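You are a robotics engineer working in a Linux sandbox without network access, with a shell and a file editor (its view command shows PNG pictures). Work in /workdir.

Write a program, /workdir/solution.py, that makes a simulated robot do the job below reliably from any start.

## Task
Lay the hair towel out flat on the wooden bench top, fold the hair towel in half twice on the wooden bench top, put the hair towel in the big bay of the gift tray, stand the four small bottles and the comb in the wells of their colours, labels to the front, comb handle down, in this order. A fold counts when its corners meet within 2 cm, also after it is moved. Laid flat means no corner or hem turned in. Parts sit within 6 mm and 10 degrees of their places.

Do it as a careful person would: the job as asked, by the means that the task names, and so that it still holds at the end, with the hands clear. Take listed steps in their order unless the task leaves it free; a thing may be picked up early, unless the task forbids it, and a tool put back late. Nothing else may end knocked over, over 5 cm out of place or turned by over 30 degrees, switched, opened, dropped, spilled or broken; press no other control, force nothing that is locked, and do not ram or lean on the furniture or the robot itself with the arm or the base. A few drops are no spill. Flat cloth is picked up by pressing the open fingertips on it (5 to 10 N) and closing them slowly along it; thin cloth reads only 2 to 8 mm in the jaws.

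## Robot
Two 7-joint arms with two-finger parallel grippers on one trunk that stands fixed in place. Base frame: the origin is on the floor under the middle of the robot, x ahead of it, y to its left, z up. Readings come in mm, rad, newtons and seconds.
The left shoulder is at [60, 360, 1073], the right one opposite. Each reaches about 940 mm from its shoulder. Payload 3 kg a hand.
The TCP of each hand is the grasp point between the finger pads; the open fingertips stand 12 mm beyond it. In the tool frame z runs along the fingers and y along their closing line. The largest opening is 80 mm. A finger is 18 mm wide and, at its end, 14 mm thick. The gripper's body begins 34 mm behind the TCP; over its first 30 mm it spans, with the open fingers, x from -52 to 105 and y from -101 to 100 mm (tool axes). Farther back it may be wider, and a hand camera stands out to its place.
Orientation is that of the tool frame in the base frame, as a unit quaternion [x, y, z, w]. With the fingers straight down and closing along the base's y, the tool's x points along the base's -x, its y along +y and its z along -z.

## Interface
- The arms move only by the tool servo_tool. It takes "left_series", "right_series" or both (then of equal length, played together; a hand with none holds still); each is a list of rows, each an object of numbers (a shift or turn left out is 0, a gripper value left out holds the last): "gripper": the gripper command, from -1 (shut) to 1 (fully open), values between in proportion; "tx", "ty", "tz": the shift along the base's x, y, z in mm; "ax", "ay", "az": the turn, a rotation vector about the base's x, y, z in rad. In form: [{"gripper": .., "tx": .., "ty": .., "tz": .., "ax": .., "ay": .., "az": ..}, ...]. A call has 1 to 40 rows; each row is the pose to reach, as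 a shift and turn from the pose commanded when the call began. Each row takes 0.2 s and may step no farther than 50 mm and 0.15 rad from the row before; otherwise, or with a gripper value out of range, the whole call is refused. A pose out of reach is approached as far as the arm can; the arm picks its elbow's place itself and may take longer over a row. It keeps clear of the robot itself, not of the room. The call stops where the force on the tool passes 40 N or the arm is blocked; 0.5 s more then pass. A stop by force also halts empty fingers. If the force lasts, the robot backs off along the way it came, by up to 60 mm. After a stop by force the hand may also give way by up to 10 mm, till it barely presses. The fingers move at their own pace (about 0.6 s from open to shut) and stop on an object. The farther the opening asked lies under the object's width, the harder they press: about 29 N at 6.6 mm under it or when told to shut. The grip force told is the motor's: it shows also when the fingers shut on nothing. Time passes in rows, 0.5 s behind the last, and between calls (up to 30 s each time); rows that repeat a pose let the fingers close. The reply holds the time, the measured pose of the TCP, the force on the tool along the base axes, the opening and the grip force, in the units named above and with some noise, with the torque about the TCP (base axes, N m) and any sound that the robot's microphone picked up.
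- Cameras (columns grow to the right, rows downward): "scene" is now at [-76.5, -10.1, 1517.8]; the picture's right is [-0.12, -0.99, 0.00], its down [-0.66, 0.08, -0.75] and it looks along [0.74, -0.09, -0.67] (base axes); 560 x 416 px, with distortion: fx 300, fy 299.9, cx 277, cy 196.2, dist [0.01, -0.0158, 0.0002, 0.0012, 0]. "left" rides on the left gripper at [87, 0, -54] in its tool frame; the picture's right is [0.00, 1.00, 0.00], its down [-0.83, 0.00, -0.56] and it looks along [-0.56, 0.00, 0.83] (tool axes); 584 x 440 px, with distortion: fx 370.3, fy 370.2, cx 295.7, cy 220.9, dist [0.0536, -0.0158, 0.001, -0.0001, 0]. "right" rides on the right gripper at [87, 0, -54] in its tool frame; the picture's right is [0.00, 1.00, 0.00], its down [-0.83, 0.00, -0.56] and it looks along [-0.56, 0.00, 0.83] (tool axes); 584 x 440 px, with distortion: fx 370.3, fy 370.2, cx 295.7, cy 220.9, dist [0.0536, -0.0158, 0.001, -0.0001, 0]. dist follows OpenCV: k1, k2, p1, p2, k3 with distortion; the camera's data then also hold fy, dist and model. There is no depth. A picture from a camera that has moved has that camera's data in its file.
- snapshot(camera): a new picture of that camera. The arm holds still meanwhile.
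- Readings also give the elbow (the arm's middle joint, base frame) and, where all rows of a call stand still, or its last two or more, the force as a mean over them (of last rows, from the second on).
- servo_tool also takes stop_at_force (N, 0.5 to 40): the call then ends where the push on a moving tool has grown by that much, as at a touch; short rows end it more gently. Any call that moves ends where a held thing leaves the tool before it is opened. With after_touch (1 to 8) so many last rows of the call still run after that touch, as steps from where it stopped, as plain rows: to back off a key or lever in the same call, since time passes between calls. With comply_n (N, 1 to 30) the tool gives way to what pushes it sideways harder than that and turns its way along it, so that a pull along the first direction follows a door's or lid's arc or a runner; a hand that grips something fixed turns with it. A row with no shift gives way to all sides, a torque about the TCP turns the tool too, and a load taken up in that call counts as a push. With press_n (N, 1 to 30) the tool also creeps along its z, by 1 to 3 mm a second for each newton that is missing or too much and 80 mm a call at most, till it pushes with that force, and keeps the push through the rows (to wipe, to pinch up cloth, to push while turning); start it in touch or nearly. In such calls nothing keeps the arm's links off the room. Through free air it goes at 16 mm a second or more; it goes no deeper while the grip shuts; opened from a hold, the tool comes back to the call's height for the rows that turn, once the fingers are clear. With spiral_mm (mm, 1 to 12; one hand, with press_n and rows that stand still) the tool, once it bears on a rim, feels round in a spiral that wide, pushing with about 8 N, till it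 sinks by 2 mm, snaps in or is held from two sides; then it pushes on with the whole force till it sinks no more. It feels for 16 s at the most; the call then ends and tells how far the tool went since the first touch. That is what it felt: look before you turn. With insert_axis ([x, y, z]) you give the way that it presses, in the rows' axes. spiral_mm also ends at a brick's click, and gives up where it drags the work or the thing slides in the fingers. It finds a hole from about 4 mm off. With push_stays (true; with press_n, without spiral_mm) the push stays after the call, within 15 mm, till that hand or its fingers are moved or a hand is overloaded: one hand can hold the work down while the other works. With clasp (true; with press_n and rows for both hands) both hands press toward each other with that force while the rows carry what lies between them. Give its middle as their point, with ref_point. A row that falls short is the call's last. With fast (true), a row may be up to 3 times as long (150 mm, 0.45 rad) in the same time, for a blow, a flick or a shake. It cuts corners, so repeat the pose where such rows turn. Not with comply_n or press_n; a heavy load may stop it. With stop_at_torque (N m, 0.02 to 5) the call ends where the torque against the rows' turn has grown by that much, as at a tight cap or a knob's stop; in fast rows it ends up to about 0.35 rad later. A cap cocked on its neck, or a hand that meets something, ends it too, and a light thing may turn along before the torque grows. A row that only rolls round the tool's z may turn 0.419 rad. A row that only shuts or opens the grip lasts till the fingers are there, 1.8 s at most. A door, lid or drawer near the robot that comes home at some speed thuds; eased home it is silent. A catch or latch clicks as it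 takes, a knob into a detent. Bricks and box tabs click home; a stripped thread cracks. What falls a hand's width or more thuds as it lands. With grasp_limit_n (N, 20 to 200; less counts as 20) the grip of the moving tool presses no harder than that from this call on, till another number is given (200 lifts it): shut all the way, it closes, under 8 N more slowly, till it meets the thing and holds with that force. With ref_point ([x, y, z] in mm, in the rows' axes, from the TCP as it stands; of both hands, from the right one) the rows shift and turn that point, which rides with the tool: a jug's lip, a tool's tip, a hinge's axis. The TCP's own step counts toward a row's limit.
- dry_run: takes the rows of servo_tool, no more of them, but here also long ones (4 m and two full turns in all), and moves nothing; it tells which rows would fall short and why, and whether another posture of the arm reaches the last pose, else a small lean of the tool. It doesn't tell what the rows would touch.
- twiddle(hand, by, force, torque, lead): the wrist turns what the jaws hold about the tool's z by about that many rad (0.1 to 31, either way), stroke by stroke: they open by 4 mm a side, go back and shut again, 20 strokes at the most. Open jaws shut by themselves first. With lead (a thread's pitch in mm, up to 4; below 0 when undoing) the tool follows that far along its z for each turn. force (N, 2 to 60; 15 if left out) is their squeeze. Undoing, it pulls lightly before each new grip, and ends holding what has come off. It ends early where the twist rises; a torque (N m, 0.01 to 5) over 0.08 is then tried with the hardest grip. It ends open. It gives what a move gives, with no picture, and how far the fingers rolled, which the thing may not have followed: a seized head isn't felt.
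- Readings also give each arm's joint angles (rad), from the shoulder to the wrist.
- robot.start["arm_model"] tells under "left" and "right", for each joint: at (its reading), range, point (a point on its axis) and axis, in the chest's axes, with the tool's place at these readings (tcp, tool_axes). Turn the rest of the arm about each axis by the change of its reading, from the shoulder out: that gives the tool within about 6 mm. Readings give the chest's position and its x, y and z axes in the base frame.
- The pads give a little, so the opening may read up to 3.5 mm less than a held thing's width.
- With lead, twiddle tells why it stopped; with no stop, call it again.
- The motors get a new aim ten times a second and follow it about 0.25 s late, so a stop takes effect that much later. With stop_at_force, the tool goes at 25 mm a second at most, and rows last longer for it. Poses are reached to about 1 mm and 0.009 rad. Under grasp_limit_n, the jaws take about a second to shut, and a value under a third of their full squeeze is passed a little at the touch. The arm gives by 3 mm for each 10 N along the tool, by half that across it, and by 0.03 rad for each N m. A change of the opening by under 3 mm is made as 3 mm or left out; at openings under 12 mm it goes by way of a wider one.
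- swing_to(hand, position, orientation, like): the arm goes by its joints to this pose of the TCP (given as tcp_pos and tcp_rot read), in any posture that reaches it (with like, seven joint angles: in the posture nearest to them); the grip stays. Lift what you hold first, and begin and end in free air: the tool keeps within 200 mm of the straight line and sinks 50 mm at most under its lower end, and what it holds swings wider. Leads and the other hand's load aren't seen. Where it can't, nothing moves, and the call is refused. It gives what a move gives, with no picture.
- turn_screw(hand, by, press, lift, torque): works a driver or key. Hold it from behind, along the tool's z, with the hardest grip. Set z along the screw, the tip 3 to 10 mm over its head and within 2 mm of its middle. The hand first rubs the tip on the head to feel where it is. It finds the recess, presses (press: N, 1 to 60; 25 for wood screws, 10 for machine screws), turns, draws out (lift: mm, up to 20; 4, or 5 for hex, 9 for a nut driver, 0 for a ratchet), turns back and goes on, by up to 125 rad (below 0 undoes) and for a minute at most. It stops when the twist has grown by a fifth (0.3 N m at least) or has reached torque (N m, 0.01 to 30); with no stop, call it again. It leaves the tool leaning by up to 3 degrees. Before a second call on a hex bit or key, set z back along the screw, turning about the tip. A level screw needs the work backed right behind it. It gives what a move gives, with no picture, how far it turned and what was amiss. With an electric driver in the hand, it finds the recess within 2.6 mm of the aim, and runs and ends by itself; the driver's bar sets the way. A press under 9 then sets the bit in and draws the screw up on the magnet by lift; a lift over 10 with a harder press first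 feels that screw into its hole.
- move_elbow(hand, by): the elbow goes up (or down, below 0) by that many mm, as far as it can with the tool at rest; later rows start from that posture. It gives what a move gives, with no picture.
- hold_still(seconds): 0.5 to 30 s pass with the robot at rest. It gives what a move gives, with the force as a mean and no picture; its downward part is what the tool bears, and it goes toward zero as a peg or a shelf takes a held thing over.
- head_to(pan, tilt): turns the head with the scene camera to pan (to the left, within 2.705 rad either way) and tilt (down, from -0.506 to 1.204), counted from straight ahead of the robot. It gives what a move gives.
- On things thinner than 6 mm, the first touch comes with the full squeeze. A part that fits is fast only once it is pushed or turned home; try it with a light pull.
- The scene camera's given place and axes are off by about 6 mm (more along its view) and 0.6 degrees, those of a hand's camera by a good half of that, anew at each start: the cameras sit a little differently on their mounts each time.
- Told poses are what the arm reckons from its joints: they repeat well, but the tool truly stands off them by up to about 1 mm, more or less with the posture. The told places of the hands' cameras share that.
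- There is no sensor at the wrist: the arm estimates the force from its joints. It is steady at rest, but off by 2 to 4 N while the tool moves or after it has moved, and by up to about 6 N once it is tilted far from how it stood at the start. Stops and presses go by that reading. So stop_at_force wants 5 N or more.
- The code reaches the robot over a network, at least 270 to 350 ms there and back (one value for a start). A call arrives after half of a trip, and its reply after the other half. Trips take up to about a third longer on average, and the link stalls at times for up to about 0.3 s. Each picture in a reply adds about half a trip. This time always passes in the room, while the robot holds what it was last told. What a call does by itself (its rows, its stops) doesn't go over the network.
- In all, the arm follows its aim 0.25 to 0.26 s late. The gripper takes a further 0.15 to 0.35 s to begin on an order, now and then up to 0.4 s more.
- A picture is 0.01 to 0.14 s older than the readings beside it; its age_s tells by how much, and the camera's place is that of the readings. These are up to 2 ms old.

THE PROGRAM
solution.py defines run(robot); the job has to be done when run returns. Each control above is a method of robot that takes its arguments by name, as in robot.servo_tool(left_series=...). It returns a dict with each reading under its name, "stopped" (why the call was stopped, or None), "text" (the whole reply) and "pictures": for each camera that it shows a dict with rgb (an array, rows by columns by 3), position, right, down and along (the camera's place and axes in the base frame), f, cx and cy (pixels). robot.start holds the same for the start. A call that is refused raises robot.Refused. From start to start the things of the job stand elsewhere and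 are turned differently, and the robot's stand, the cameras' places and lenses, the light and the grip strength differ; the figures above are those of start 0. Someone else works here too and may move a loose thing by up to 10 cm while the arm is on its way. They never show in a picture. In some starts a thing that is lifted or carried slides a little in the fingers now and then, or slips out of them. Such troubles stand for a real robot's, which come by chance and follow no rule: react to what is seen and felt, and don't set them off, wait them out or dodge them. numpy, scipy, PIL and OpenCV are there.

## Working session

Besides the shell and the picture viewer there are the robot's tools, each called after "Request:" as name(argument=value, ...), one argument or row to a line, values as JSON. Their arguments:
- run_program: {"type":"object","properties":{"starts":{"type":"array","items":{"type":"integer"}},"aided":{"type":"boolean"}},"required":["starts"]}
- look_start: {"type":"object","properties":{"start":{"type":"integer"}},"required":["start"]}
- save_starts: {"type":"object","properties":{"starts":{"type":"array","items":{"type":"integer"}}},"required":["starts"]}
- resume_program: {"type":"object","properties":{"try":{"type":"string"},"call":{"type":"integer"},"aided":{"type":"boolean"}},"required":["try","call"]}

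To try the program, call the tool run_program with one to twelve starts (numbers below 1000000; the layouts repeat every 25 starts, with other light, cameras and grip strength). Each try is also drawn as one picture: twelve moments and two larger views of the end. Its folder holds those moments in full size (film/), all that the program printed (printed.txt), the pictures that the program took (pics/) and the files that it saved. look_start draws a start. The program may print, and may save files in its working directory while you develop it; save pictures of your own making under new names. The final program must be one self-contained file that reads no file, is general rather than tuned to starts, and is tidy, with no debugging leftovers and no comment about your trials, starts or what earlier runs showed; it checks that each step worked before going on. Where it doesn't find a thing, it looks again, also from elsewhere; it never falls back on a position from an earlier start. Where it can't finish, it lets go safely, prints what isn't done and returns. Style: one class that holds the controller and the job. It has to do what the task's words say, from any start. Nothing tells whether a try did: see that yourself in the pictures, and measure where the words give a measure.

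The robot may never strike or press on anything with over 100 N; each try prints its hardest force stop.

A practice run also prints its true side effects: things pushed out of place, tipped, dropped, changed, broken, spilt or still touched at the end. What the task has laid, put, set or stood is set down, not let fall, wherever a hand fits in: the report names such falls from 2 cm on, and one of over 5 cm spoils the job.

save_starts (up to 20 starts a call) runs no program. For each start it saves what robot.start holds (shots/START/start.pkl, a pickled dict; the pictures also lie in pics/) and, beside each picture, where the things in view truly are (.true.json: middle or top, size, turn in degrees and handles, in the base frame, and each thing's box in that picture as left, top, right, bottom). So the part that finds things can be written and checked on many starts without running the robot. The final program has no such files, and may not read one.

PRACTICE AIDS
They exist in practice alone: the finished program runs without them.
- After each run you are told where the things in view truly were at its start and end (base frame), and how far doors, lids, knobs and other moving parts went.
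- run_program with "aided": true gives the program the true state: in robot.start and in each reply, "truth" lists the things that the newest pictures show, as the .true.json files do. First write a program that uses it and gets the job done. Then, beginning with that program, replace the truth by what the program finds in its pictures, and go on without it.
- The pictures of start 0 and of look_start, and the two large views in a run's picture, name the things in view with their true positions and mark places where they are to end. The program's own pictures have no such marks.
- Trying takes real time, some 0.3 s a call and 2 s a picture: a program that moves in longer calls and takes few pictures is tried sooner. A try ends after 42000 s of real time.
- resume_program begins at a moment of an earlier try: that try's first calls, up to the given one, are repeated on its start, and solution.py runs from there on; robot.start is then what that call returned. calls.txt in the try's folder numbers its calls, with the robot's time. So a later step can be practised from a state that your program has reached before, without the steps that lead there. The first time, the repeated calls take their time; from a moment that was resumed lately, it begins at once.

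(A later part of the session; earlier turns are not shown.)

```bash
cd /workdir && ls && ls src dev && cat dev/rel.sh dev/mk.sh dev/full.py && wc -l src/*
```

```text
__pycache__
dev
pics
runs
shots
solution.py
src
src_v050
src_v052
start0
dev:
b1.py
b10.py
b2.py
b3.py
b4.py
b5.py
b6.py
b7.py
b8.py
b9.py
base0.py
base1.py
bl.py
cal.py
cam.py
common.py
exp1.py
exp10.py
exp2.py
exp3.py
exp4.py
exp5.py
exp6.py
exp7.py
exp8.py
exp9.py
f1.py
fl.sh
full.py
hook.py
ins.py
last.sh
lib.py
lint.py
log.py
mk.sh
mont.py
ov.py
pk.py
ps.py
r1.py
r2.py
r3.py
r4.py
rel.sh
sub.py
sum.py
sv.py
t.py
t2.py
t3.py
vis.py
x1.py

src:
a_head.py
b_see.py
b_z_plan.py
c_ctrl.py
d_towel.py
e_fold.py
f_bay.py
g_items.py
h_job.py
cd /workdir; (cat src/[a-y]_*.py | grep -v '^#D'; printf '\n\ndef run(robot):\n    GiftPacker(robot).run()\n') > solution.py; python3 -m py_compile solution.py
cd /workdir; cat src/[a-y]_*.py dev/hook.py "$@" | sed 's/^#D//' > solution.py; python3 -m py_compile solution.py
def run(robot):
    j=Dev(robot)
    for t in robot.start.get('truth',[]): j.seen[t['name']]=t
    try: j.run()
    finally: j.dump()
   368 src/a_head.py
   301 src/b_see.py
   208 src/b_z_plan.py
   216 src/c_ctrl.py
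   260 src/d_towel.py
    66 src/e_fold.py
    97 src/f_bay.py
   315 src/g_items.py
    41 src/h_job.py
  1872 total
```

```bash
cd /workdir && cp -r src src_v055 && sh dev/rel.sh && python3 dev/lint.py; sed -n 1,380p solution.py
```

```text
undefined top gap
undefined top on
nodoc guesses
nodoc choices
nodoc way_by
nodoc __init__
set()
"""Fold a hair towel into a gift tray and stand four bottles and a comb in the tray's wells.

Lengths are in mm and angles in degrees, in the robot's base frame. A tool orientation is a
yaw about the vertical and a tilt: the horizontal direction in which the fingers lean, scaled
by the angle of the lean.
"""
from collections import namedtuple
from functools import lru_cache
from itertools import combinations, permutations, product

import cv2
import numpy as np
from scipy.ndimage import (black_tophat, gaussian_filter, gaussian_filter1d, map_coordinates, maximum_filter,
                           maximum_filter1d)
from scipy.optimize import least_squares
from scipy.spatial.transform import Rotation

# Robot
HANDS = ('left', 'right')
SIDE = {'left': 1, 'right': -1}
SHOULDER = {'left': np.array([60., 360., 1073.]), 'right': np.array([60., -360., 1073.])}
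MID_YAW = {'left': -60., 'right': 60.}      # middle of the wrist's range of turn
FINGERS_DOWN = np.diag([-1., 1., -1.])
CAMERA_AT = np.array([87., 0., -54.])       # hand camera in the tool frame
CAMERA_ALONG = np.array([-0.5615, 0., 0.8275])
UPRIGHT = np.zeros(2)
# Boxes round one half (y > 0) of the gripper, in the tool frame; a finger's y counts from its pad.
FINGER = np.array([[(-9, 0, -8), (9, 14, 12)], [(-11, 0, -34), (11, 26, -8)]], float)
PALM = np.array([[(-25, 0, -100), (25, 101, -34)], [(-52, 0, -100), (0, 23, -34)], [(66, 0, -75), (105, 18, -41)],
                 [(0, 0, -100), (90, 12, -58)], [(-55, 0, -260), (55, 95, -100)]], float)

# Bench and towel
BENCH = 780.                                # height of the top
WOOD = (0.04, -0.15)                        # its colour, as colours() gives it in neutral light
LONG, SHORT = 418., 290.
INSET = 35.                                 # a corner is pinched this far from its tip
HEM_INSET = 30.                             # a hem is pinched this far from its ends
STAGGER = 9.                                # the first fold is set off by this; the second takes it up
OVERHANG = 28.                              # of the folded towel over the bench's edge, to be gripped there
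# Letting go of a folded edge, row by row: the gap, how far the hand has gone on, and how far up.
HEM_RELEASE = [(gap, gap / 2 - 2, 0) for gap in (16, 16, 24, 32, 40, 48, 56, 60, 60, 60, 60)] + [(60, 28, 30)]
END_RELEASE = [(16, 4, 0)] * 4 + [(80, on, 0) for on in (16, 28, 36, 36, 36, 36)] + [(80, 36, 30)]

Aim = namedtuple('Aim', 'at yaw tilt gap', defaults=(None, None, None))
Corner = namedtuple('Corner', 'tip into angle flaw')
Box = namedtuple('Box', 'middle along length width')
Pinch = namedtuple('Pinch', 'aim cloth drift')
Pose = namedtuple('Pose', 'at axes')
Band = namedtuple('Band', 'low high depth width colour offset', defaults=(0.,))
Well = namedtuple('Well', 'y depth width squareness colour')
Item = namedtuple('Item', 'name squareness bands label holds well shown', defaults=((-1, 999),))
Grips = namedtuple('Grips', 'at axes width cost')
Transfer = namedtuple('Transfer', 'cost item grip width goal')

# The tray's frame: origin on the bench under its middle, x towards the wells.
TRAY = np.array([335., 210., 36.])
BAY = np.array([-37.5, 0., 4.])               # middle of the floor of the big bay
WELL_X, WELL_RIM = 128.8, 28.
BOARD, HOLDER = 8., 26.                     # heights of the board and of the holder on it in which the comb is kept

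# An item's frame: origin in the middle of its foot, z along it, x out of its label or flat side.
SHAMPOO = Item('shampoo', 2.65, (Band(0, 88.3, 23, 37, 'green'), Band(88.3, 105, 22.6, 36.6, 'tan')), 'tan',
               (78, 86, 96), Well(75.9, 28, 42, 2.8, 'green'))
CONDITIONER = Item('conditioner', 2.65, (Band(0, 88.3, 23, 37, 'orange'), Band(88.3, 105, 22.6, 36.6, 'teal')), 'teal',
                   (78, 86, 96), Well(26.9, 28, 42, 2.8, 'orange'))
OIL = Item('hair oil', 2., (Band(0, 27, 28, 28, 'glass'), Band(27, 53, 28, 28, 'white'),
                            Band(53, 62, 28, 28, 'amber'), Band(68, 83, 18, 18, 'black')), None,
           (55, 79), Well(-17.1, 32.5, 32.5, 2., 'glass'))
SERUM = Item('serum', 2., (Band(0, 27.5, 20, 20, 'purple'), Band(27.5, 52.5, 20, 20, 'white'),
                           Band(52.5, 73.5, 20, 20, 'purple'), Band(73.5, 91, 18, 18, 'black')), None,
             (64, 85), Well(-51.9, 24, 24, 2., 'purple'))
COMB = Item('comb', 12., (Band(0, 51, 6, 18, 'teal'), Band(55, 133, 3.2, 16.6, 'teal', 7.3),
                          Band(51, 135, 6, 8, 'teal', -5)), None,
            (112, 124), Well(-86.1, 22, 9.5, 12., 'teal'))
ITEMS = (SERUM, OIL, SHAMPOO, CONDITIONER, COMB)
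CLEAR = 925.                                # nothing that the job handles stands taller than this
FOUND = 0.2                                 # a fit of less merit is doubtful
SURE = 0.4                                  # a fit of this merit needs no rival
TRAY_SUPPORT = 0.42                         # the least share of the tray's edges that a fit must find
STOP_COST = 35.                             # of putting an item down on the way, in degrees of awkwardness
PRINT_SPAN = 104.                           # the round labels bear their print twice, each this wide

# Ranges of the three values of colours(), the brightness counted from that of the wood.
PALETTE = {'green': ((-9, -0.3), (-9, -0.35), (-9, 9)), 'orange': ((0.42, 9), (-9, -0.3), (-9, 9)),
           'teal': ((-9, -0.36), (-0.08, 9), (-9, 9)), 'purple': ((-0.06, 0.13), (0.16, 9), (-1.3, 9)),
           'white': ((-0.04, 0.04), (-0.06, 0.1), (-0.5, 9)), 'black': ((-0.1, 0.1), (-0.15, 0.15), (-9, -1.35)),
           'amber': ((0.17, 0.42), (-1.2, -0.42), (-1.5, -0.4)), 'glass': ((0.05, 0.42), (-1.2, -0.2), (-1.5, -0.4)),
           'tan': ((0.09, 0.16), (-0.5, -0.26), (-1., 9)), 'card': ((0.15, 0.3), (-0.6, -0.22), (-9, 9)),
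           'wood': ((0., 0.08), (-0.2, -0.1), (-0.7, 9))}


# ---------------------------------------------------------------- geometry

def vec(*values):
    return np.array(values, float)


def norm(v):
    return float(np.linalg.norm(v))


def unit(v):
    return np.asarray(v, float) / norm(v)


def heading(v):
    return float(np.degrees(np.arctan2(v[1], v[0])))


def direction(angle):
    return vec(np.cos(np.radians(angle)), np.sin(np.radians(angle)))


def right_of(v):
    return vec(v[1], -v[0])


def wrap(angle, middle=0., period=360.):
    return (angle - middle + period / 2) % period - period / 2 + middle


def cross(a, b):
    return a[..., 0] * b[..., 1] - a[..., 1] * b[..., 0]


def turn(axis, angle):
    return Rotation.from_rotvec(unit(axis) * np.radians(angle)).as_matrix()


def tool_axes(yaw, tilt):
    lean = Rotation.from_rotvec(np.radians([tilt[1], -tilt[0], 0.])).as_matrix()
    return lean @ turn((0, 0, 1), yaw) @ FINGERS_DOWN


def yaw_and_tilt(hand, axes):
    """The inverse of tool_axes, for one orientation or a stack of them."""
    fingers = axes[..., 2]
    level = np.maximum(np.linalg.norm(fingers[..., :2], axis=-1, keepdims=True), 1e-9)
    yaw = np.degrees(np.arctan2(-axes[..., 1, 0] - axes[..., 0, 1], axes[..., 1, 1] - axes[..., 0, 0]))
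    return wrap(yaw, MID_YAW[hand]), fingers[..., :2] / level * np.degrees(np.arctan2(level, -fingers[..., 2:]))


def stretch(hand, at, axes):
    """How far the wrist behind a tool pose is from the shoulder, as a share of the arm's length."""
    wrist = at - 207. * axes[..., 2] - SHOULDER[hand]
    depth = (wrist * axes[..., 2]).sum(-1)
    return np.hypot(np.sqrt((wrist ** 2).sum(-1) - depth ** 2) - 88., depth) / 719.


def in_reach(hand, at, axes):
    return stretch(hand, at, axes) < 0.974


def least_tilt(hand, at, yaw, along=None, most=45):
    """The smallest lean (away from the shoulder, or along a line) that reaches; None if none does."""
    outward = unit((at - SHOULDER[hand])[:2])
    if along is not None:
        outward = along * np.sign(along @ outward)
    for angle in range(most + 1):
        if in_reach(hand, at, tool_axes(yaw, angle * outward)):
            return angle * outward
    return None


# ---------------------------------------------------------------- pictures

def project(picture, points):
    """Pixel coordinates of points in space."""
    axes = np.array([picture['right'], picture['down'], picture['along']])
    local = (np.asarray(points, float) - picture['position']) @ axes.T
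    depth = np.maximum(local[..., 2], 1e-3)
    x, y = local[..., 0] / depth, local[..., 1] / depth
    k1, k2, p1, p2, k3 = picture['dist']
    r2 = np.minimum(x * x + y * y, 2.5)
    radial = 1 + r2 * (k1 + r2 * (k2 + r2 * k3))
    u = x * radial + 2 * p1 * x * y + p2 * (r2 + 2 * x * x)
    v = y * radial + p1 * (r2 + 2 * y * y) + 2 * p2 * x * y
    return np.stack([picture['f'] * u + picture['cx'], picture['fy'] * v + picture['cy']], -1)


def at_height(xy, z):
    xy = np.asarray(xy, float)
    return np.concatenate([xy, np.full(xy.shape[:-1] + (1,), z)], -1)


def sample(picture, image, points, outside=0.):
    """Values of a one-channel image where the points in space appear."""
    uv = project(picture, points)
    return map_coordinates(image, [uv[..., 1], uv[..., 0]], order=1, cval=outside)


def colours(picture, blur=0.8):
    """Log ratios of red and of blue to green, which shadows leave alone, and log brightness."""
    log = np.log(cv2.GaussianBlur(picture['rgb'].astype(np.float32), (0, 0), blur) + 3)
    cast = picture.get('cast', (0., 0.))
    return log[..., 0] - log[..., 1] - cast[0], log[..., 2] - log[..., 1] - cast[1], log[..., 1]


def colour_cast(picture, low, high):
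    """A camera's tint, from a window of the bench that is mostly bare."""
    grid = at_height(np.mgrid[low[0]:high[0]:6, low[1]:high[1]:6].reshape(2, -1).T, BENCH)
    red, blue = (sample(picture, tint, grid, np.nan) for tint in colours({**picture, 'cast': (0., 0.)}, 2.)[:2])
    low, high = np.nanpercentile(red + blue, (10, 35))
    wood = (red + blue >= low) & (red + blue <= high)
    return np.median(red[wood]) - WOOD[0], np.median(blue[wood]) - WOOD[1]


def pinkness(picture):
    red, blue, _ = colours(picture)
    return np.minimum.reduce([red + 0.65 * blue - 0.15, red - 0.11, blue + 0.12, 0.75 * red + 0.14 - blue])


def towel_outline(picture, low, high, z=BENCH + 3):
    """Outline of the largest pink patch in a window of the bench: anticlockwise, a point per mm."""
    grid = np.stack(np.meshgrid(np.arange(low[0], high[0]), np.arange(low[1], high[1]), indexing='ij'), -1)
    mask = (sample(picture, pinkness(picture), at_height(grid, z), -1.) > 0).astype(np.uint8)
    mask = cv2.morphologyEx(mask, cv2.MORPH_CLOSE, np.ones((3, 3), np.uint8))
    contours = cv2.findContours(mask, cv2.RETR_EXTERNAL, cv2.CHAIN_APPROX_NONE)[0]
    if not contours or max(map(cv2.contourArea, contours)) < 1200:
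        return None
    ring = max(contours, key=cv2.contourArea)[:, 0, ::-1] + np.asarray(low, float)
    ring = gaussian_filter1d(ring, 1., 0, mode='wrap')
    ring = np.vstack([ring, ring[:1]])
    run = np.r_[0, np.cumsum(np.linalg.norm(np.diff(ring, axis=0), axis=1))]
    ring = np.stack([np.interp(np.arange(run[-1]), run, ring[:, k]) for k in (0, 1)], 1)
    if area(ring) < 0:
        ring = ring[::-1]
    # Seen at a slant, the thickness of the cloth widens its outline.
    along = np.roll(ring, -4, 0) - np.roll(ring, 4, 0)
    inward = np.stack([-along[:, 1], along[:, 0]], 1) / np.maximum(np.linalg.norm(along, axis=1), 1e-6)[:, None]
    slant = np.abs(((ring - picture['position'][:2]) * inward).sum(1)) / (picture['position'][2] - z)
    return ring + inward * np.minimum(2.5 * slant, 4.)[:, None]


def area(ring):
    return float(cross(ring, np.roll(ring, -1, 0)).sum() / 2)


def towel_corners(picture, ring):
    """The points of an outline; the lower its flaw, the more a point is like a free, flat corner."""
    before, after = ring - np.roll(ring, 14, 0), np.roll(ring, -14, 0) - ring
    bend = np.degrees(np.arctan2(cross(before, after), (before * after).sum(1)))
    brightness = colours(picture, 1.3)[2]
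    patch = np.array([(s, t) for s in range(7, 48, 3) for t in range(7, 48, 3) if s + t < 62], float)
    found = []
    for i in np.flatnonzero((bend > 40) & (bend == maximum_filter1d(bend, 25, mode='wrap'))):
        middles, sides, crooked = [], [], 0.
        for sense in (-1, 1):
            edge = ring[(i + sense * np.arange(6, 42)) % len(ring)]
            middle = edge.mean(0)
            side = np.linalg.svd(edge - middle, full_matrices=False)[2][0]
            middles.append(middle)
            sides.append(side * np.sign(side @ (middle - ring[i])))
            crooked = max(crooked, np.abs(cross(edge - middle, side)).max())
        angle = np.degrees(np.arccos(np.clip(sides[0] @ sides[1], -1, 1)))
        if angle > 140:
            continue
        into = unit(sides[0] + sides[1])
        near = ring[(i + np.arange(-12, 13)) % len(ring)]
        tip = near[np.argmin(near @ into)]
        blunt = 12.
        if angle > 60:
            meet = middles[0] + sides[0] * cross(middles[1] - middles[0], sides[1]) / cross(sides[0], sides[1])
            blunt = norm(meet - tip)
            tip = meet if blunt < 8 else tip
        rough = sample(picture, brightness, at_height(tip + patch @ np.array(sides), BENCH + 5)).std()
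        flaw = ((angle - 88) / 12) ** 2 + (crooked / 2.5) ** 2 + (blunt / 4) ** 2 + (rough / 0.06) ** 2
        found.append(Corner(tip, into, angle, flaw))
    return sorted(found, key=lambda corner: corner.flaw)


def hem_clarity(picture, start, end):
    """How plainly an edge of the cloth, on the bench or on other cloth, runs from start to end."""
    brightness = colours(picture, 0.7)[2]
    along = unit(end - start)
    strip = (np.linspace(start, end, 100)[14:66, None]
             + np.arange(-30, 31)[None, :, None] * vec(-along[1], along[0]))
    shade = gaussian_filter1d(sample(picture, brightness, at_height(strip, BENCH + 7)), 1.5, 0)
    pink = sample(picture, pinkness(picture), at_height(strip, BENCH + 7), -1.) > 0
    line = np.minimum(shade[:, :-16], shade[:, 16:]) - shade[:, 8:-8]
    clarity = np.where(pink[:, :-16] != pink[:, 16:], 0.2, line * pink[:, 8:-8]).max(1)
    return float(np.percentile(clarity, 15))


def bare_hem(ring, right, left):
    """Whether the outline runs from one corner to the other as a single, gently bent long hem."""
    first, last = (np.argmin(np.linalg.norm(ring - corner.tip, axis=1)) for corner in (left, right))
    edge = np.roll(ring, -first, 0)[:(last - first) % len(ring) + 1:20]
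    if abs(((last - first) % len(ring)) - LONG) > 25:
        return False
    steps = np.diff(edge[1:], axis=0)
    return np.abs(cross(steps[:-1], steps[1:])).max() < 0.3 * 20 ** 2


def box_round(ring, along):
    """The rectangle round an outline whose length runs in a given direction."""
    axes = np.array([along, right_of(along)])
    low, high = (ring @ axes.T).min(0), (ring @ axes.T).max(0)
    return Box((low + high) / 2 @ axes, along, *(high - low))


def fold_error(picture, ring, packet, z):
    """About how far apart the corners of the twice folded towel lie; infinite if any of it is turned in."""
    inward = np.array([packet.along, -right_of(packet.along)])
    corner = packet.middle - vec(packet.length, packet.width) / 2 @ inward
    grid = corner + np.moveaxis(np.mgrid[0:packet.length:0.5, 0:packet.width:0.5], 0, -1) @ inward
    shade = sample(picture, colours(picture, 0.6)[2], at_height(grid, z))
    # The top layer's hem is the last dark line from the open end, next to the corners.
    strip = gaussian_filter(shade[:130, 24:56], (1., 4.))
    line = np.minimum(strip[:-16], strip[16:]) - strip[8:-8]
    hems = [4 + np.flatnonzero(dark > 0.4 * max(dark.max(), 0.08)).max(initial=0) / 2 for dark in line.T]
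    outline = (ring - corner) @ inward.T
    hem = np.median(hems)
    slopes = np.gradient(gaussian_filter(shade, 2.))
    flap = (np.linalg.norm(slopes, axis=0)[100:-30, 44:-44] > 0.02).sum() > 100
    turned_in = (np.abs(slopes[1][4:int(2 * hem) - 8, 30:110]) > 0.02).sum() > 150
    if flap or turned_in:
        return np.inf
    top = vec(hem, outline[np.abs(outline[:, 0] - hem - 4) < 2, 1].min())
    return norm(top - outline[np.argmin(outline @ (1, 0.4))]) - 1


def point_towards(ring, away, near=None):
    """Where an outline reaches farthest in a direction, as a corner to pinch."""
    reach = ring @ away
    if near is not None:
        reach = np.where(np.linalg.norm(ring - near, axis=1) < 45, reach, -np.inf)
    i = int(np.argmax(reach))
    around = ring[(i + np.arange(-30, 31)) % len(ring)]
    i += int(np.flatnonzero(around @ away > ring[i] @ away - 8).mean()) - 30
    tip, before, after = ring[np.array([i, i - 60, i + 60]) % len(ring)]
    angle = abs(wrap(heading(before - tip) - heading(after - tip)))
    into = unit(unit(before - tip) + unit(after - tip)) if angle < 140 else -away
    return Corner(tip, into, angle, np.inf)


def mount_error(picture, tcp, axes, gap):
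    """Shift (along its own axes) and roll of a hand camera that put the finger pads where they show."""
    log = np.log(cv2.GaussianBlur(picture['rgb'].astype(np.float32).sum(2), (0, 0), 0.7) + 30)
    across, down = cv2.Sobel(log, -1, 1, 0) / 8, cv2.Sobel(log, -1, 0, 1) / 8
    marks, seen = [], []
    for side in (-1, 1):
        pad = tcp + np.array([[9, side * (gap / 2 + 5), 12], [-8, side * gap / 2, 9]]) @ axes.T
        (u_end, v_end), (u_face, v_face) = np.round(project(picture, pad))
        end = cv2.getRectSubPix(cv2.blur(np.clip(-down, -.3, .3), (27, 1)), (101, 101), (u_end, v_end))
        face = cv2.getRectSubPix(cv2.blur(np.clip(-side * across, -.3, .3), (1, 17)), (101, 101), (u_face, v_face))
        fit = (np.minimum(end, face) + 0.3 * (end + face))[4:-4, 4:-4]
        row, column = np.add(np.unravel_index(np.argmax(fit), fit.shape), 4)
        if min(end[row, column], face[row, column]) < 0.035:
            return None
        steps = np.arange(-3, 4)
        marks.append(pad)
        seen += [v_end + row - 50 + np.average(steps, weights=np.maximum(end[row + steps, column], 0) ** 2),
                 u_face + column - 50 + np.average(steps, weights=np.maximum(face[row, column + steps], 0) ** 2)]

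    def misfit(error):
        pixels = project(remounted(picture, np.insert(error, 3, (0., 0.))), np.array(marks))
        return np.stack([pixels[:, 0, 1], pixels[:, 1, 0]], 1).ravel() - seen

    error = least_squares(misfit, np.zeros(4)).x
    return np.insert(error, 3, (0., 0.)) if norm(error[:3]) < 16 and abs(error[3]) < 1.5 else None


def remounted(picture, error):
    """A picture whose camera is shifted along its own axes and turned about them."""
    axes = np.array([picture['right'], picture['down'], picture['along']])
    right, down, along = Rotation.from_rotvec(np.radians(error[3:]) @ axes).apply(axes)
    return {**picture, 'position': picture['position'] + error[:3] @ axes, 'right': right, 'down': down, 'along': along}


# ---------------------------------------------------------------- finding rigid things

def standing(at, yaw):
    return Pose(np.asarray(at, float), turn((0, 0, 1), yaw))


def upright(pose):
    return bool(pose.axes[2, 2] > 0.7)
```

```bash
cd /workdir && sed -n 380,880p solution.py
```

```text
def placed(pose, points):
    return pose.at + points @ pose.axes.T


def nudged(pose, change):
    """A pose shifted along, and turned about, its own axes."""
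    return Pose(placed(pose, change[:3]), pose.axes @ Rotation.from_rotvec(np.radians(change[3:6])).as_matrix())


def oval(depth, width, squareness):
    angles = np.linspace(0, 2 * np.pi, 72, endpoint=False)
    circle = np.stack([np.cos(angles), np.sin(angles)], 1)
    return np.sign(circle) * np.abs(circle) ** (2 / squareness) * (depth / 2, width / 2)


def dashes(ring, step):
    """Short strokes, as pairs of points, spread evenly round a closed line."""
    ring = np.vstack([ring, ring[:1]])
    run = np.r_[0, np.cumsum(np.linalg.norm(np.diff(ring, axis=0), axis=1))]
    at = np.arange(step / 2, run[-1] - 0.2, step)[:, None] + (0, 0.2)
    return np.stack([np.interp(at, run, ring[:, k]) for k in (0, 1)], -1)


def tray_edges():
    """Strokes along the inner and the outer edge of the tray's rim and of each well's."""
    corners = np.array([(1, 1), (-1, 1), (-1, -1), (1, -1)])
    edges = [at_height(dashes(corners * (TRAY[:2] / 2 - wall), 6.), TRAY[2]) for wall in (0, 4)]
    for well in (item.well for item in ITEMS):
        edges += [at_height(dashes(oval(well.depth + wall, well.width + wall, well.squareness), 4.) + (WELL_X, well.y),
                            WELL_RIM) for wall in (0, 4.6)]
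    return np.vstack(edges)


def item_edges(item, eye, flanks=True):
    """Strokes along those edges of an item that show from an eye, all in the item's frame."""
    edges = []
    for band in item.bands:
        ring = dashes(oval(band.depth, band.width, item.squareness) + (0, band.offset), 1.)
        facing = cross(ring[:, 1] - ring[:, 0], ring[:, 0] - eye[:2]) > 0
        heights = np.arange(band.low + 2, band.high - 1, 3.)[:, None, None] + vec(0, 0.2)[:, None]
        if flanks:
            edges += [at_height(point, 0.) + heights * (0, 0, 1) for point in ring[facing != np.roll(facing, 1), 0]]
        edges.append(at_height(ring[facing][1::3], band.low))
        if band.high > item.bands[-1].high - 3:
            edges.append(at_height(ring[facing | (eye[2] > band.high)][1::3], band.high))
    edges = np.vstack(edges)
    return edges[(edges[:, 0, 2] > item.shown[0]) & (edges[:, 0, 2] < item.shown[1])]


def sunk(item):
    """An item as it shows in a well or a holder."""
    return item._replace(shown=(26, 999))


def in_view(picture, pixels):
    """Which pixels lie inside a hand camera's picture and clear of its open fingers."""
    height, width = picture['rgb'].shape[:2]
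    inside = ((pixels > 3) & (pixels < (width - 4, height - 4))).all(-1)
    return inside & ~((pixels[..., 1] > 0.75 * height) & (np.abs(pixels[..., 0] - picture['cx']) > 0.17 * width))


def edge_fit(views, pixels_of, doubt, reach):
    """Finds the small change that brings strokes onto the edges in pictures.

    Views are pairs of a picture and its strokes, pixels_of(change, picture, strokes) tells where these
    appear, doubt is the likely size of each part of the change, and edges are sought within reach pixels.
    Returns the change and the share of the strokes that came to lie on an edge.
    """
    offsets = np.arange(-reach, reach + 0.1, 0.5)
    change, slopes, strengths = np.zeros(len(doubt)), [], []
    for picture, strokes in views:
        pixels = pixels_of(change, picture, strokes)
        normals = (pixels[:, 1] - pixels[:, 0])[:, ::-1] * (1, -1)
        normals /= np.linalg.norm(normals, axis=1)[:, None] + 1e-9
        shown = in_view(picture, pixels[:, 0])
        slopes.append(np.stack([((pixels_of(step, picture, strokes) - pixels)[:, 0] * normals).sum(1) * 20
                                for step in np.diag(doubt) / 20], 1)[shown])
        at = (pixels[:, :1] + offsets[:, None] * normals[:, None]).astype(np.float32)
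        across = cv2.remap(cv2.GaussianBlur(picture['rgb'].astype(np.float32), (0, 0), 0.6), at, None,
                           cv2.INTER_CUBIC, borderMode=cv2.BORDER_REPLICATE)[shown]
        strengths.append((np.gradient(across, 0.5, axis=1) ** 2).sum(2) / (across.mean((1, 2))[:, None] + 20) ** 2)
    slopes, strengths = np.vstack(slopes), np.vstack(strengths)
    if not len(slopes):
        return change, 0.
    for spread in np.r_[np.geomspace(reach / 2, 1, 12), np.ones(10)]:
        weights = strengths * np.exp(-((offsets - (slopes @ change)[:, None]) / spread) ** 2 / 2) + 1e-9
        trust = weights.sum(1) / (weights.sum(1) + 0.02 * spread)
        nearest = weights @ offsets / weights.sum(1)
        weighted = slopes.T * trust
        change = np.linalg.solve(weighted @ slopes + np.eye(len(doubt)), weighted @ nearest)
    return change * doubt, float(np.mean(trust * (np.abs(nearest - slopes @ change) < 0.7)))


def fit_item(item, pose, pictures, doubt, flanks=True):
    """An item's pose made exact, and how well the pictures bear it out."""
    for reach in (7. if flanks else 5., 3.):
        change, support = edge_fit(
            [(picture, item_edges(item, (picture['position'] - pose.at) @ pose.axes, flanks)) for picture in pictures],
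            lambda c, picture, strokes: project(picture, placed(nudged(pose, c), strokes)), vec(*doubt), reach)
        pose = nudged(pose, change)
    return pose, support


def fit_tray(tray, pictures, mount_doubt=np.zeros(6), reaches=(10., 5., 3.)):
    """The tray's pose made exact, what was wrong with the camera's mount, and how well that is borne out."""
    error = np.zeros(6)
    for reach in reaches:
        change, support = edge_fit(
            [(picture, tray_edges()) for picture in pictures],
            lambda c, picture, strokes: project(remounted(picture, error + c[6:]), placed(nudged(tray, c), strokes)),
            np.r_[8, 8, 0, 0, 0, 2, mount_doubt], reach)
        tray, error = nudged(tray, change), error + change[6:]
    return tray, error, support


def colour_map(picture, colour):
    """How much each pixel of a picture has a colour of the palette, from 0 to 1."""
    if colour not in picture:
        red, blue, bright = colours(picture)
        wood = (np.abs(red - WOOD[0]) < 0.05) & (np.abs(blue - WOOD[1]) < 0.06)
        bright = bright - np.median(bright[wood] if wood.mean() > 0.05 else bright)
        for name, ranges in PALETTE.items():
            excess = [np.maximum(low - value, value - high) / slack
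                      for value, (low, high), slack in zip((red, blue, bright), ranges, (0.08, 0.08, 0.25))]
            picture[name] = np.clip(1 - np.max(excess, 0), 0, 1)
    return picture[colour]


def likeness(picture, colour, points):
    return sample(picture, colour_map(picture, colour), points)


def agreement(item, pose, pictures):
    """The share of an item's surface in view that has the colour it should have in this pose."""
    right = shown = 0.
    for band in item.bands:
        ring = dashes(oval(band.depth, band.width, item.squareness) + (0, band.offset), 4.)
        heights = np.arange(band.low + 3, band.high - 2, 4.)[:, None, None]
        points = at_height(ring[:, 0], 0.) + heights * (0, 0, 1)
        normals = at_height((ring[:, 1] - ring[:, 0])[:, ::-1] * (5, -5), 0.) @ pose.axes.T
        on_label = (points[..., 0] > 0) & (np.abs(points[..., 1]) < 13) & (np.abs(points[..., 2] - 53) < 26)
        bare = (points[..., 2] > item.shown[0]) & (points[..., 2] < item.shown[1])
        points = placed(pose, points)
        for picture in pictures:
            sight = picture['position'] - points
            facing = (sight * normals).sum(-1) / np.linalg.norm(sight, axis=-1)
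            weights = np.maximum(facing - 0.15, 0) * bare * in_view(picture, project(picture, points))
            like = np.where(on_label, likeness(picture, item.label or band.colour, points),
                            likeness(picture, band.colour, points))
            right, shown = right + (weights * like).sum(), shown + weights.sum()
    return right / (shown + 3)


def overspill(item, pose, pictures):
    """The share of the ground just round an item's outline that has the item's own colour."""
    holder = (Band(0, item.shown[0], item.well.width + 8, item.well.depth + 8, None),) * (item.shown[0] > 0)
    spilt = around = 0.
    for picture in pictures:
        covered = np.zeros(picture['rgb'].shape[:2], np.uint8)
        for band in item.bands + holder:
            ring = oval(band.depth, band.width, item.squareness) + (0, band.offset)
            pixels = project(picture, placed(pose, np.vstack([at_height(ring, band.low), at_height(ring, band.high)])))
            cv2.fillConvexPoly(covered, cv2.convexHull(np.int32(np.clip(pixels, -2000, 2000) * 8)), 1, shift=3)
        rim = cv2.dilate(covered, np.ones((11, 11))) > cv2.dilate(covered, np.ones((3, 3)))
        spilt, around = spilt + colour_map(picture, item.well.colour)[rim].sum(), around + rim.sum()
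    return spilt / (around + 1)


def print_angle(item, pose, pictures):
    """How far round a round bottle's axis the middle of its print lies from the pose's x, and how surely."""
    angles = np.arange(0., 360., 2.)
    normals = at_height(direction(angles).T, 0.)
    label = item.bands[1]
    heights = np.arange(label.low + 1, label.high - 0.5, 0.5)[:, None, None]
    points = placed(pose, normals * label.width / 2 + heights * (0, 0, 1))
    votes = np.zeros(len(angles))
    for picture in pictures:
        sight = picture['position'] - points[0]
        facing = (sight * (normals @ pose.axes.T)).sum(-1) / np.linalg.norm(sight, axis=-1)
        strokes = black_tophat(sample(picture, colours(picture, 0.5)[2], points), (11, 11), mode='nearest')
        ink = maximum_filter1d(strokes[6:-6].max(0), 3, mode='wrap')
        weights = (np.clip(3 * facing - 0.6, 0, 1) * in_view(picture, project(picture, points)).all(0)
                   * (likeness(picture, 'white', points).mean(0) > 0.25))
        if weights.any():
            votes += weights * np.clip(1.5 * (ink / max(np.percentile(ink[weights > 0], 85) / 3, 0.06) - 1), -1, 1)
    middles = np.arange(-90., 90.)
    fits = np.clip((PRINT_SPAN / 2 - np.abs(wrap(angles - middles[:, None], 0., 180.))) / 8, -1, 1) @ votes
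    best = middles[np.argmax(fits)]
    apart = wrap(middles - best, 0., 180.)
    angle = best + np.average(apart, weights=np.exp((fits - fits.max()) / 2)) - 0.7
    return angle, fits.max() - fits[np.abs(apart) > 15].max()


def glimpses(item, pictures, feet, along, count):
    """Of many places of an item's foot, each with a direction of its axis, a few where its colours show."""
    scores = np.zeros(len(feet))
    for picture in pictures:
        outward = picture['position'] - feet
        outward -= along * (outward * along).sum(1)[:, None]
        outward /= np.linalg.norm(outward, axis=1)[:, None]
        score = 1.
        for band in item.bands:
            low = max(band.low, item.shown[0])
            heights = np.linspace(low + 4, band.high - 4, int((band.high - low) / 18) + 2)
            points = feet + band.depth / 2 * outward + heights[:, None, None] * along
            like = likeness(picture, band.colour, points)
            if item.label and band.low == 0:
                like[2:-1] = np.maximum(like[2:-1], likeness(picture, item.label, points[2:-1]))
            score = score * (0.1 + like.mean(0) ** 2)
        scores += score ** (1 / len(item.bands))
    found = []
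    for _ in range(count):
        best = int(np.argmax(scores))
        found.append((feet[best], along[best]))
        scores[(np.linalg.norm(feet - feet[best], axis=1) < 14) & (along @ along[best] > 0.8)] = 0
    return found


def best_fit(item, poses, pictures, doubt):
    """Fits an item from several first guesses; returns the most convincing pose and its merit."""
    fits = []
    for pose, support in (fit_item(item, pose, pictures, doubt) for pose in poses):
        # The comb is of one colour, so only its outline tells a right pose from one that lies within it.
        flaw = overspill(item, pose, pictures) if item.name == COMB.name else 0.
        fits.append((pose, agreement(item, pose, pictures) * support / (1 + 10 * flaw)))
    return max(fits, key=lambda fit: fit[1])


def lookalikes(item, pose):
    """The poses, standing or lying freely, that are hard to tell from a given one without a close look."""
    if item.squareness == 2:
        return [pose]
    if upright(pose):
        return [nudged(pose, vec(0, 0, 0, 0, 0, spin)) for spin in range(0, 360, 30)]
    poses = [nudged(pose, vec(0, 0, 0, 0, 0, heading(pose.axes[2]) + spin)) for spin in range(0, 360, 90)]
    if item is not COMB:
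        return poses
    # The comb may also lie the other way round, and either of its ends may be higher or lower than it seems.
    length = item.bands[-1].high
    poses += [nudged(each, vec(0, 0, length, 0, 180, 0)) for each in poses]
    return poses[1::2] + [nudged(each, vec(foot, 0, 0, 0, np.degrees((top - foot) / length), 0))
                          for each in poses[::2] for foot, top in product((0, -8, 8), repeat=2)]


def search_item(item, pictures, low, high, levels=(10, 28)):
    """The pose in which an item, standing or else lying, best explains pictures of a part of the bench."""
    def guesses(item, heights, directions, spins, count):
        grid = np.mgrid[low[0]:high[0]:4, low[1]:high[1]:4].reshape(2, -1).T
        feet = np.vstack([at_height(grid, BENCH + height) for height in heights for _ in directions])
        along = np.repeat(directions * len(heights), len(grid), 0)
        for foot, axis in glimpses(item, pictures, feet, along, count):
            tipped = Rotation.from_rotvec(np.cross((0, 0, 1), axis) * np.pi / 2).as_matrix()
            for spin in range(0, 360, spins) if item.squareness > 2 else [0]:
                yield Pose(foot, tipped @ turn((0, 0, 1), heading(axis) + spin))

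    flat, up = item.squareness > 2, [(0., 0., 1.)]
    if item is COMB:
        found = best_fit(sunk(item), guesses(sunk(item), (BOARD,), up, 45, 10), pictures, (4, 4, 0, 0, 0, 15))
    else:
        found = best_fit(item, guesses(item, (BOARD / 2,), up, 45, 3), pictures, (4, 4, 4, 0, 0, 15 * flat))
    if found[1] < SURE:
        level = [vec(*direction(angle), 0) for angle in range(0, 360, 12)]
        lying = best_fit(item, guesses(item, levels, level, 90, 4), pictures, (5, 5, 5, 4, 4, 4 * flat))
        found = max(found, lying, key=lambda fit: fit[1])
    return found


def front_edge(picture, right, left):
    """x of the bench's front edge between two values of y, and how well the picture bears it out."""
    grid = at_height(np.moveaxis(np.mgrid[380:700:1, right:left:4], 0, -1), BENCH)
    line = grid[np.argmax(likeness(picture, 'wood', grid).mean(1) > 0.3)]
    change, support = edge_fit([(picture, line[:, None] + vec(0, 0.2)[:, None] * (0, 1, 0))],
                               lambda c, picture, strokes: project(picture, strokes + c * (1, 0, 0)), vec(4), 6.)
    return line[0, 0] + change[0], support


def search_tray(picture):
    """The tray's rough pose: the rectangle on the bench that is card along its walls, with none round it."""
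    corners = np.array([(1, 1), (-1, 1), (-1, -1), (1, -1)])
    inner, outer = (dashes(corners * (TRAY[:2] / 2 + margin), 16.)[:, 0] for margin in (-6, 10))
    middles = at_height(np.mgrid[620:860:4, -560:120:4].reshape(2, -1).T, BENCH)[:, None]
    found = []
    for yaw in range(-24, 25, 3):
        axes = turn((0, 0, 1), yaw)
        walls = likeness(picture, 'card', middles + at_height(inner, TRAY[2] - 6) @ axes.T).mean(1)
        around = [likeness(picture, 'card', middles + at_height(outer, z) @ axes.T) for z in (0., TRAY[2])]
        scores = walls - np.min(around, 0).mean(1)
        found.append((standing(middles[np.argmax(scores), 0], yaw), scores.max()))
    return max(found, key=lambda fit: fit[1])


# ---------------------------------------------------------------- planning the right hand's grips

def hull(item, pose):
    """Points all over an item."""
    return placed(pose, np.vstack([
        at_height(dashes(oval(band.depth, band.width, item.squareness) + (0, band.offset), 8.)[:, 0], height)
        for band in item.bands for height in np.linspace(band.low, band.high, int((band.high - band.low) / 14) + 2)]))


def seats(item, tray):
    """The poses in which an item stands rightly in its well."""
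    yaws = (90., -90.) if item is COMB else (180.,) if item.label else (180., 0.)
    return [nudged(tray, vec(WELL_X, item.well.y, BAY[2], 0, 0, yaw)) for yaw in yaws]


def entries(item, tray):
    """The poses in which an item may be let go in its well; for the sake of reach the comb may lean a little."""
    poses = seats(item, tray)
    return poses + [pose._replace(axes=turn(tray.axes[:, 1], -lean) @ pose.axes)
                    for pose in poses for lean in (4, 7) if item is COMB]


def clearance(at, axes, points, gap=None):
    """For each tool pose, the distance of the nearest point from the palm or, given their gap, the fingers too."""
    local = (points - at[:, None]) @ axes
    local[..., 1] = np.abs(local[..., 1])
    parts = [(local, box) for box in PALM]
    if gap is not None:
        parts += [(local - np.reshape(gap, (-1, 1, 1)) * (0, 0.5, 0), box) for box in FINGER]
    squares = [(np.maximum(np.maximum(low - p, p - high), 0) ** 2).sum(-1).min(1) for p, (low, high) in parts]
    return np.sqrt(np.min(squares, 0))


def lowest(at, axes, boxes, spread=0.):
    """For each tool pose, the height of the lowest corner of boxes that are set `spread` farther out."""
    up = axes[:, 2, None]
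    ends = np.minimum(boxes[:, 0] * up, boxes[:, 1] * up)
    sideways = np.abs(up[..., 1]) * (boxes[:, 1, 1] + np.reshape(spread, (-1, 1)))
    return at[:, 2] + (ends[..., 0] + ends[..., 2] - sideways).min(1)


def grips(item, pose):
    """The ways to hold an item that rests in a pose, in its own frame, with what speaks against each."""
    lying = not upright(pose)
    found = []
    for rank, hold in enumerate(item.holds + (45,) * lying):
        bands = [band for band in item.bands if band.low < hold < band.high]
        thickest = max(bands, key=lambda band: band.depth)
        sides = [band.offset + side * band.width / 2 for band in bands for side in (-1, 1)]
        for side in range(0, 360, 15 if item.squareness == 2 else 90):
            edgewise = item.squareness > 2 and side % 180 != 0
            for pitch in np.r_[-52.5:53:7.5, (-90., -60., 60., 90.) * lying]:
                found.append((vec(0, (max(sides) + min(sides)) / 2 if edgewise else thickest.offset, hold),
                              turn((0, 0, 1), side - 90) @ turn((0, 1, 0), pitch) @ FINGERS_DOWN,
                              np.ptp(sides) if edgewise else thickest.depth,
                              3 * rank ** 2 + edgewise * (30 if item is COMB else 5) + abs(pitch) / 6))
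    at, axes, width, cost = map(np.array, zip(*found))
    if lying:
        # The fingertips stay just above the ground; for the thin comb they go right down to it.
        ground = max(hull(item, pose)[:, 2].min(), BENCH) + 2 * (item is not COMB)
        buried = ground - lowest(placed(pose, at), pose.axes @ axes, FINGER, width / 2 + 7)
        at = at + np.maximum(buried, 0)[:, None] * pose.axes[2]
        slope = np.abs(axes[:, :, 1] @ pose.axes[2])
        cost = np.where(slope < 0.5, cost + np.maximum(buried, 0) + 40 * slope, np.inf)
    usable = (clearance(at, axes, hull(item, standing((0, 0, 0), 0))) > 3) & np.isfinite(cost)
    return Grips(at[usable], axes[usable], width[usable], cost[usable])


def strain(ways, pose, floor):
    """How awkward each grip on an item in a pose is for the arm; infinite where it is not to be done."""
    at, axes = placed(pose, ways.at), pose.axes @ ways.axes
    yaw, tilt = yaw_and_tilt('right', axes)
    lean = np.linalg.norm(tilt, axis=1)
    outward = (pose.at - SHOULDER['right'])[:2]
    twist = np.abs(yaw - heading(outward) - 45) + lean / 3
    reach = np.maximum(stretch('right', at, axes), stretch('right', at + (0, 0, 35), axes))
    cramped = np.maximum(tilt @ unit(outward) - 25, 0) * (norm(outward) < 620)
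    cost = (np.maximum(twist - 120, 0) / 4 + np.maximum(reach - 0.96, 0) * 400 + cramped / 2
            + np.maximum(lean / 12, lean - 50))
    fine = (lean < 62) & (twist < 152) & (yaw > -115) & (reach < 0.992) & (lowest(at, axes, PALM) > floor)
    return np.where(fine, cost, np.inf)


def crowding(ways, pose, points):
    """How much points are in the way of each grip on an item in a pose."""
    points = points[np.linalg.norm(points - pose.at, axis=1) < 300]
    if not len(points):
        return np.zeros(len(ways.at))
    room = clearance(placed(pose, ways.at), pose.axes @ ways.axes, points, ways.width + 14)
    return np.where(room > 2, np.maximum(12 - room, 0) ** 2 / 4, np.inf)


def stopovers(item, pose, tray, points):
    """Poses on the free bench left of the tray in which an item may be put down to be gripped anew."""
    spot = max((placed(tray, vec(x, 228, 0)) for x in (-40, -110, 30)),
               key=lambda at: min(90., np.linalg.norm(points - at, axis=1).min()))
    stood = [] if item is COMB else [standing(spot, yaw) for yaw in range(60, 241, 30)]
    if upright(pose):
        return stood
    spin = heading(pose.axes[2])
    spin = 90 * round(spin / 90) if item.squareness > 2 else spin
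    level = turn((0, 1, 0), 90) @ turn((0, 0, 1), 180 - spin)
    height = -hull(item, Pose(np.zeros(3), level))[:, 2].min()
    # Lying aslant, it is gripped with the fingers leaning across the forearm's line; along it the wrist may flip.
    aslant = turn((0, 0, 1), 135) @ level
    return stood + [Pose(spot + (0, 0, height) - aslant[:, 2] * item.bands[-1].high / 2, aslant)]


def plan_transfers(loose, settled, tray):
    """The moves to choose from for the item that had best go next, best first.

    loose gives the poses of the items that are yet to go to their wells; the settled ones are there.
    Where no grip serves both places, the item makes a stop on the way.
    """
    if not loose:
        return []
    now = {item: hull(item, pose) for item, pose in loose.items()}
    then = {item: hull(item, seats(item, tray)[0]) for item in loose}
    fixed = np.vstack([placed(tray, tray_edges()[::2, 0])] + [hull(item, seats(item, tray)[0]) for item in settled])

    def pricing(item, ways, poses, floor, others):
        """A function that tells the cost of each grip in each pose, given which other items are near."""
        alone = np.array([strain(ways, pose, floor) + crowding(ways, pose, fixed) for pose in poses])
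        beside = {other: np.array([crowding(ways, pose, points) for pose in poses])
                  for other, points in others.items() if other is not item}
        return lambda near: alone + sum(cost for other, cost in beside.items() if other in near)

    def choices(item):
        ways, anew = grips(item, loose[item]), grips(item, seats(item, tray)[0])
        stops = stopovers(item, loose[item], tray, np.vstack([fixed] + [now[other] for other in now if other is not item]))
        picking = pricing(item, ways, [loose[item]], now[item][:, 2].min() + 8, now)
        placing, replacing = (pricing(item, each, entries(item, tray), BENCH + 48, then) for each in (ways, anew))
        leaning = np.array([[400 * norm(pose.axes[:2, 2])] for pose in entries(item, tray)])
        stopping = [(strain(ways, stop, BENCH + 10) + STOP_COST,
                     strain(anew, stop, BENCH + 10) if upright(stop) else 99.) for stop in stops]

        @lru_cache(None)
        def costs(done):
            onward = anew.cost + replacing(done).min(0)
            return (ways.cost + picking(set(loose) - done)
                    + np.vstack([placing(done) + leaning] + [down + (up + onward).min() for down, up in stopping]))
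        return ways, entries(item, tray) + stops, costs

    options = {item: choices(item) for item in loose}

    def total(order):
        least = [options[item][2](frozenset(order[:k])).min(initial=np.inf) for k, item in enumerate(order)]
        return sum(min(cost, 2000. - k) for k, cost in enumerate(least)) + 1000 * (COMB in order[:-1])

    order = min(permutations(loose), key=total)
    item = next((item for item in order if np.isfinite(options[item][2](frozenset())).any()), order[0])
    ways, goals, costs = options[item]
    table = costs(frozenset())
    ranked = zip(*np.unravel_index(np.argsort(table, axis=None)[:80], table.shape))
    return [Transfer(table[k, i], item, Pose(ways.at[i], ways.axes[i]), ways.width[i], goals[k])
            for k, i in ranked if np.isfinite(table[k, i])]


def drawn_in(aim):
    """An aim of the right hand, brought as much nearer to the shoulder as the reach needs."""
    places = aim.at + np.arange(0, 150, 5)[:, None] * vec(*unit((SHOULDER['right'] - aim.at)[:2]), 0)
    reached = stretch('right', places, tool_axes(aim.yaw, aim.tilt)) < 0.985
    return aim._replace(at=places[np.argmax(reached) if reached.any() else -1])


def way_down(aim, height):
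    """Aims that lead from a height down to an aim: straight down where the reach allows, else from the front."""
    heights = np.linspace(max(height, aim.at[2]), aim.at[2], 5)[:-1]
    return [drawn_in(aim._replace(at=vec(*aim.at[:2], z))) for z in heights] + [aim]


def low_way(start, end, load, gap, obstacles, ground, front):
    """Aims that lead from above one aim to above another, as low as the obstacles allow and off the bench's front edge.

    The load is given by points in the tool frame, the obstacles by points in space; elsewhere it clears the ground.
    """
    def cells(points):
        return tuple(np.clip((points[:, :2] - (300, -1200)) / 4, 0, (199, 499)).astype(int).T)

    tops = np.full((200, 500), ground)
    np.maximum.at(tops, cells(obstacles), obstacles[:, 2])
    tops = maximum_filter(tops, 9) + 12
    half = np.vstack([list(product(*(np.linspace(low, high, int((high - low) / 20) + 2) for low, high in box.T)))
                      for box in (*PALM, *(FINGER + (0, gap / 2, 0)))])
    body = np.vstack([load, half, half * (1, -1, 1)])

    def lifted(aim):
        for _ in range(2):
            points = aim.at + body @ tool_axes(aim.yaw, aim.tilt).T
            aim = drawn_in(aim._replace(at=aim.at + (0, 0, max(0., (tops[cells(points)] - points[:, 2]).max()))))
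        return aim

    def way_by(corner):
        corners = np.array([start.at, corner, end.at])
        run = np.r_[0, np.cumsum(np.linalg.norm(np.diff(corners, axis=0), axis=1))] + (0, 0.1, 0.2)
        count = int(max(run[-1] / 28, np.hypot(end.yaw - start.yaw, norm(end.tilt - start.tilt)) / 6.5)) + 2
        way = [lifted(Aim(vec(*(np.interp(part * run[-1], run, values) for values in corners.T[:2]), BENCH),
                          start.yaw + part * (end.yaw - start.yaw), start.tilt + part * (end.tilt - start.tilt)))
               for part in np.linspace(0, 1, count)]
        heights = maximum_filter1d([aim.at[2] for aim in way], 3)
        heights = np.minimum(np.maximum.accumulate(heights), np.maximum.accumulate(heights[::-1])[::-1])
        way = [drawn_in(aim._replace(at=vec(*aim.at[:2], z))) for aim, z in zip(way, heights)]
        return way, run[-1] * np.mean([(aim.at[2] - BENCH) * (1 + 7 * np.exp((front - aim.at[0]) / 80)) for aim in way])

    corners = [(start.at + end.at) / 2] + [start.at + vec(*(110 * direction(angle)), 0) for angle in (-40, 0, 40)]
    return min(map(way_by, corners), key=lambda found: found[1])[0]


class Setback(Exception):
```

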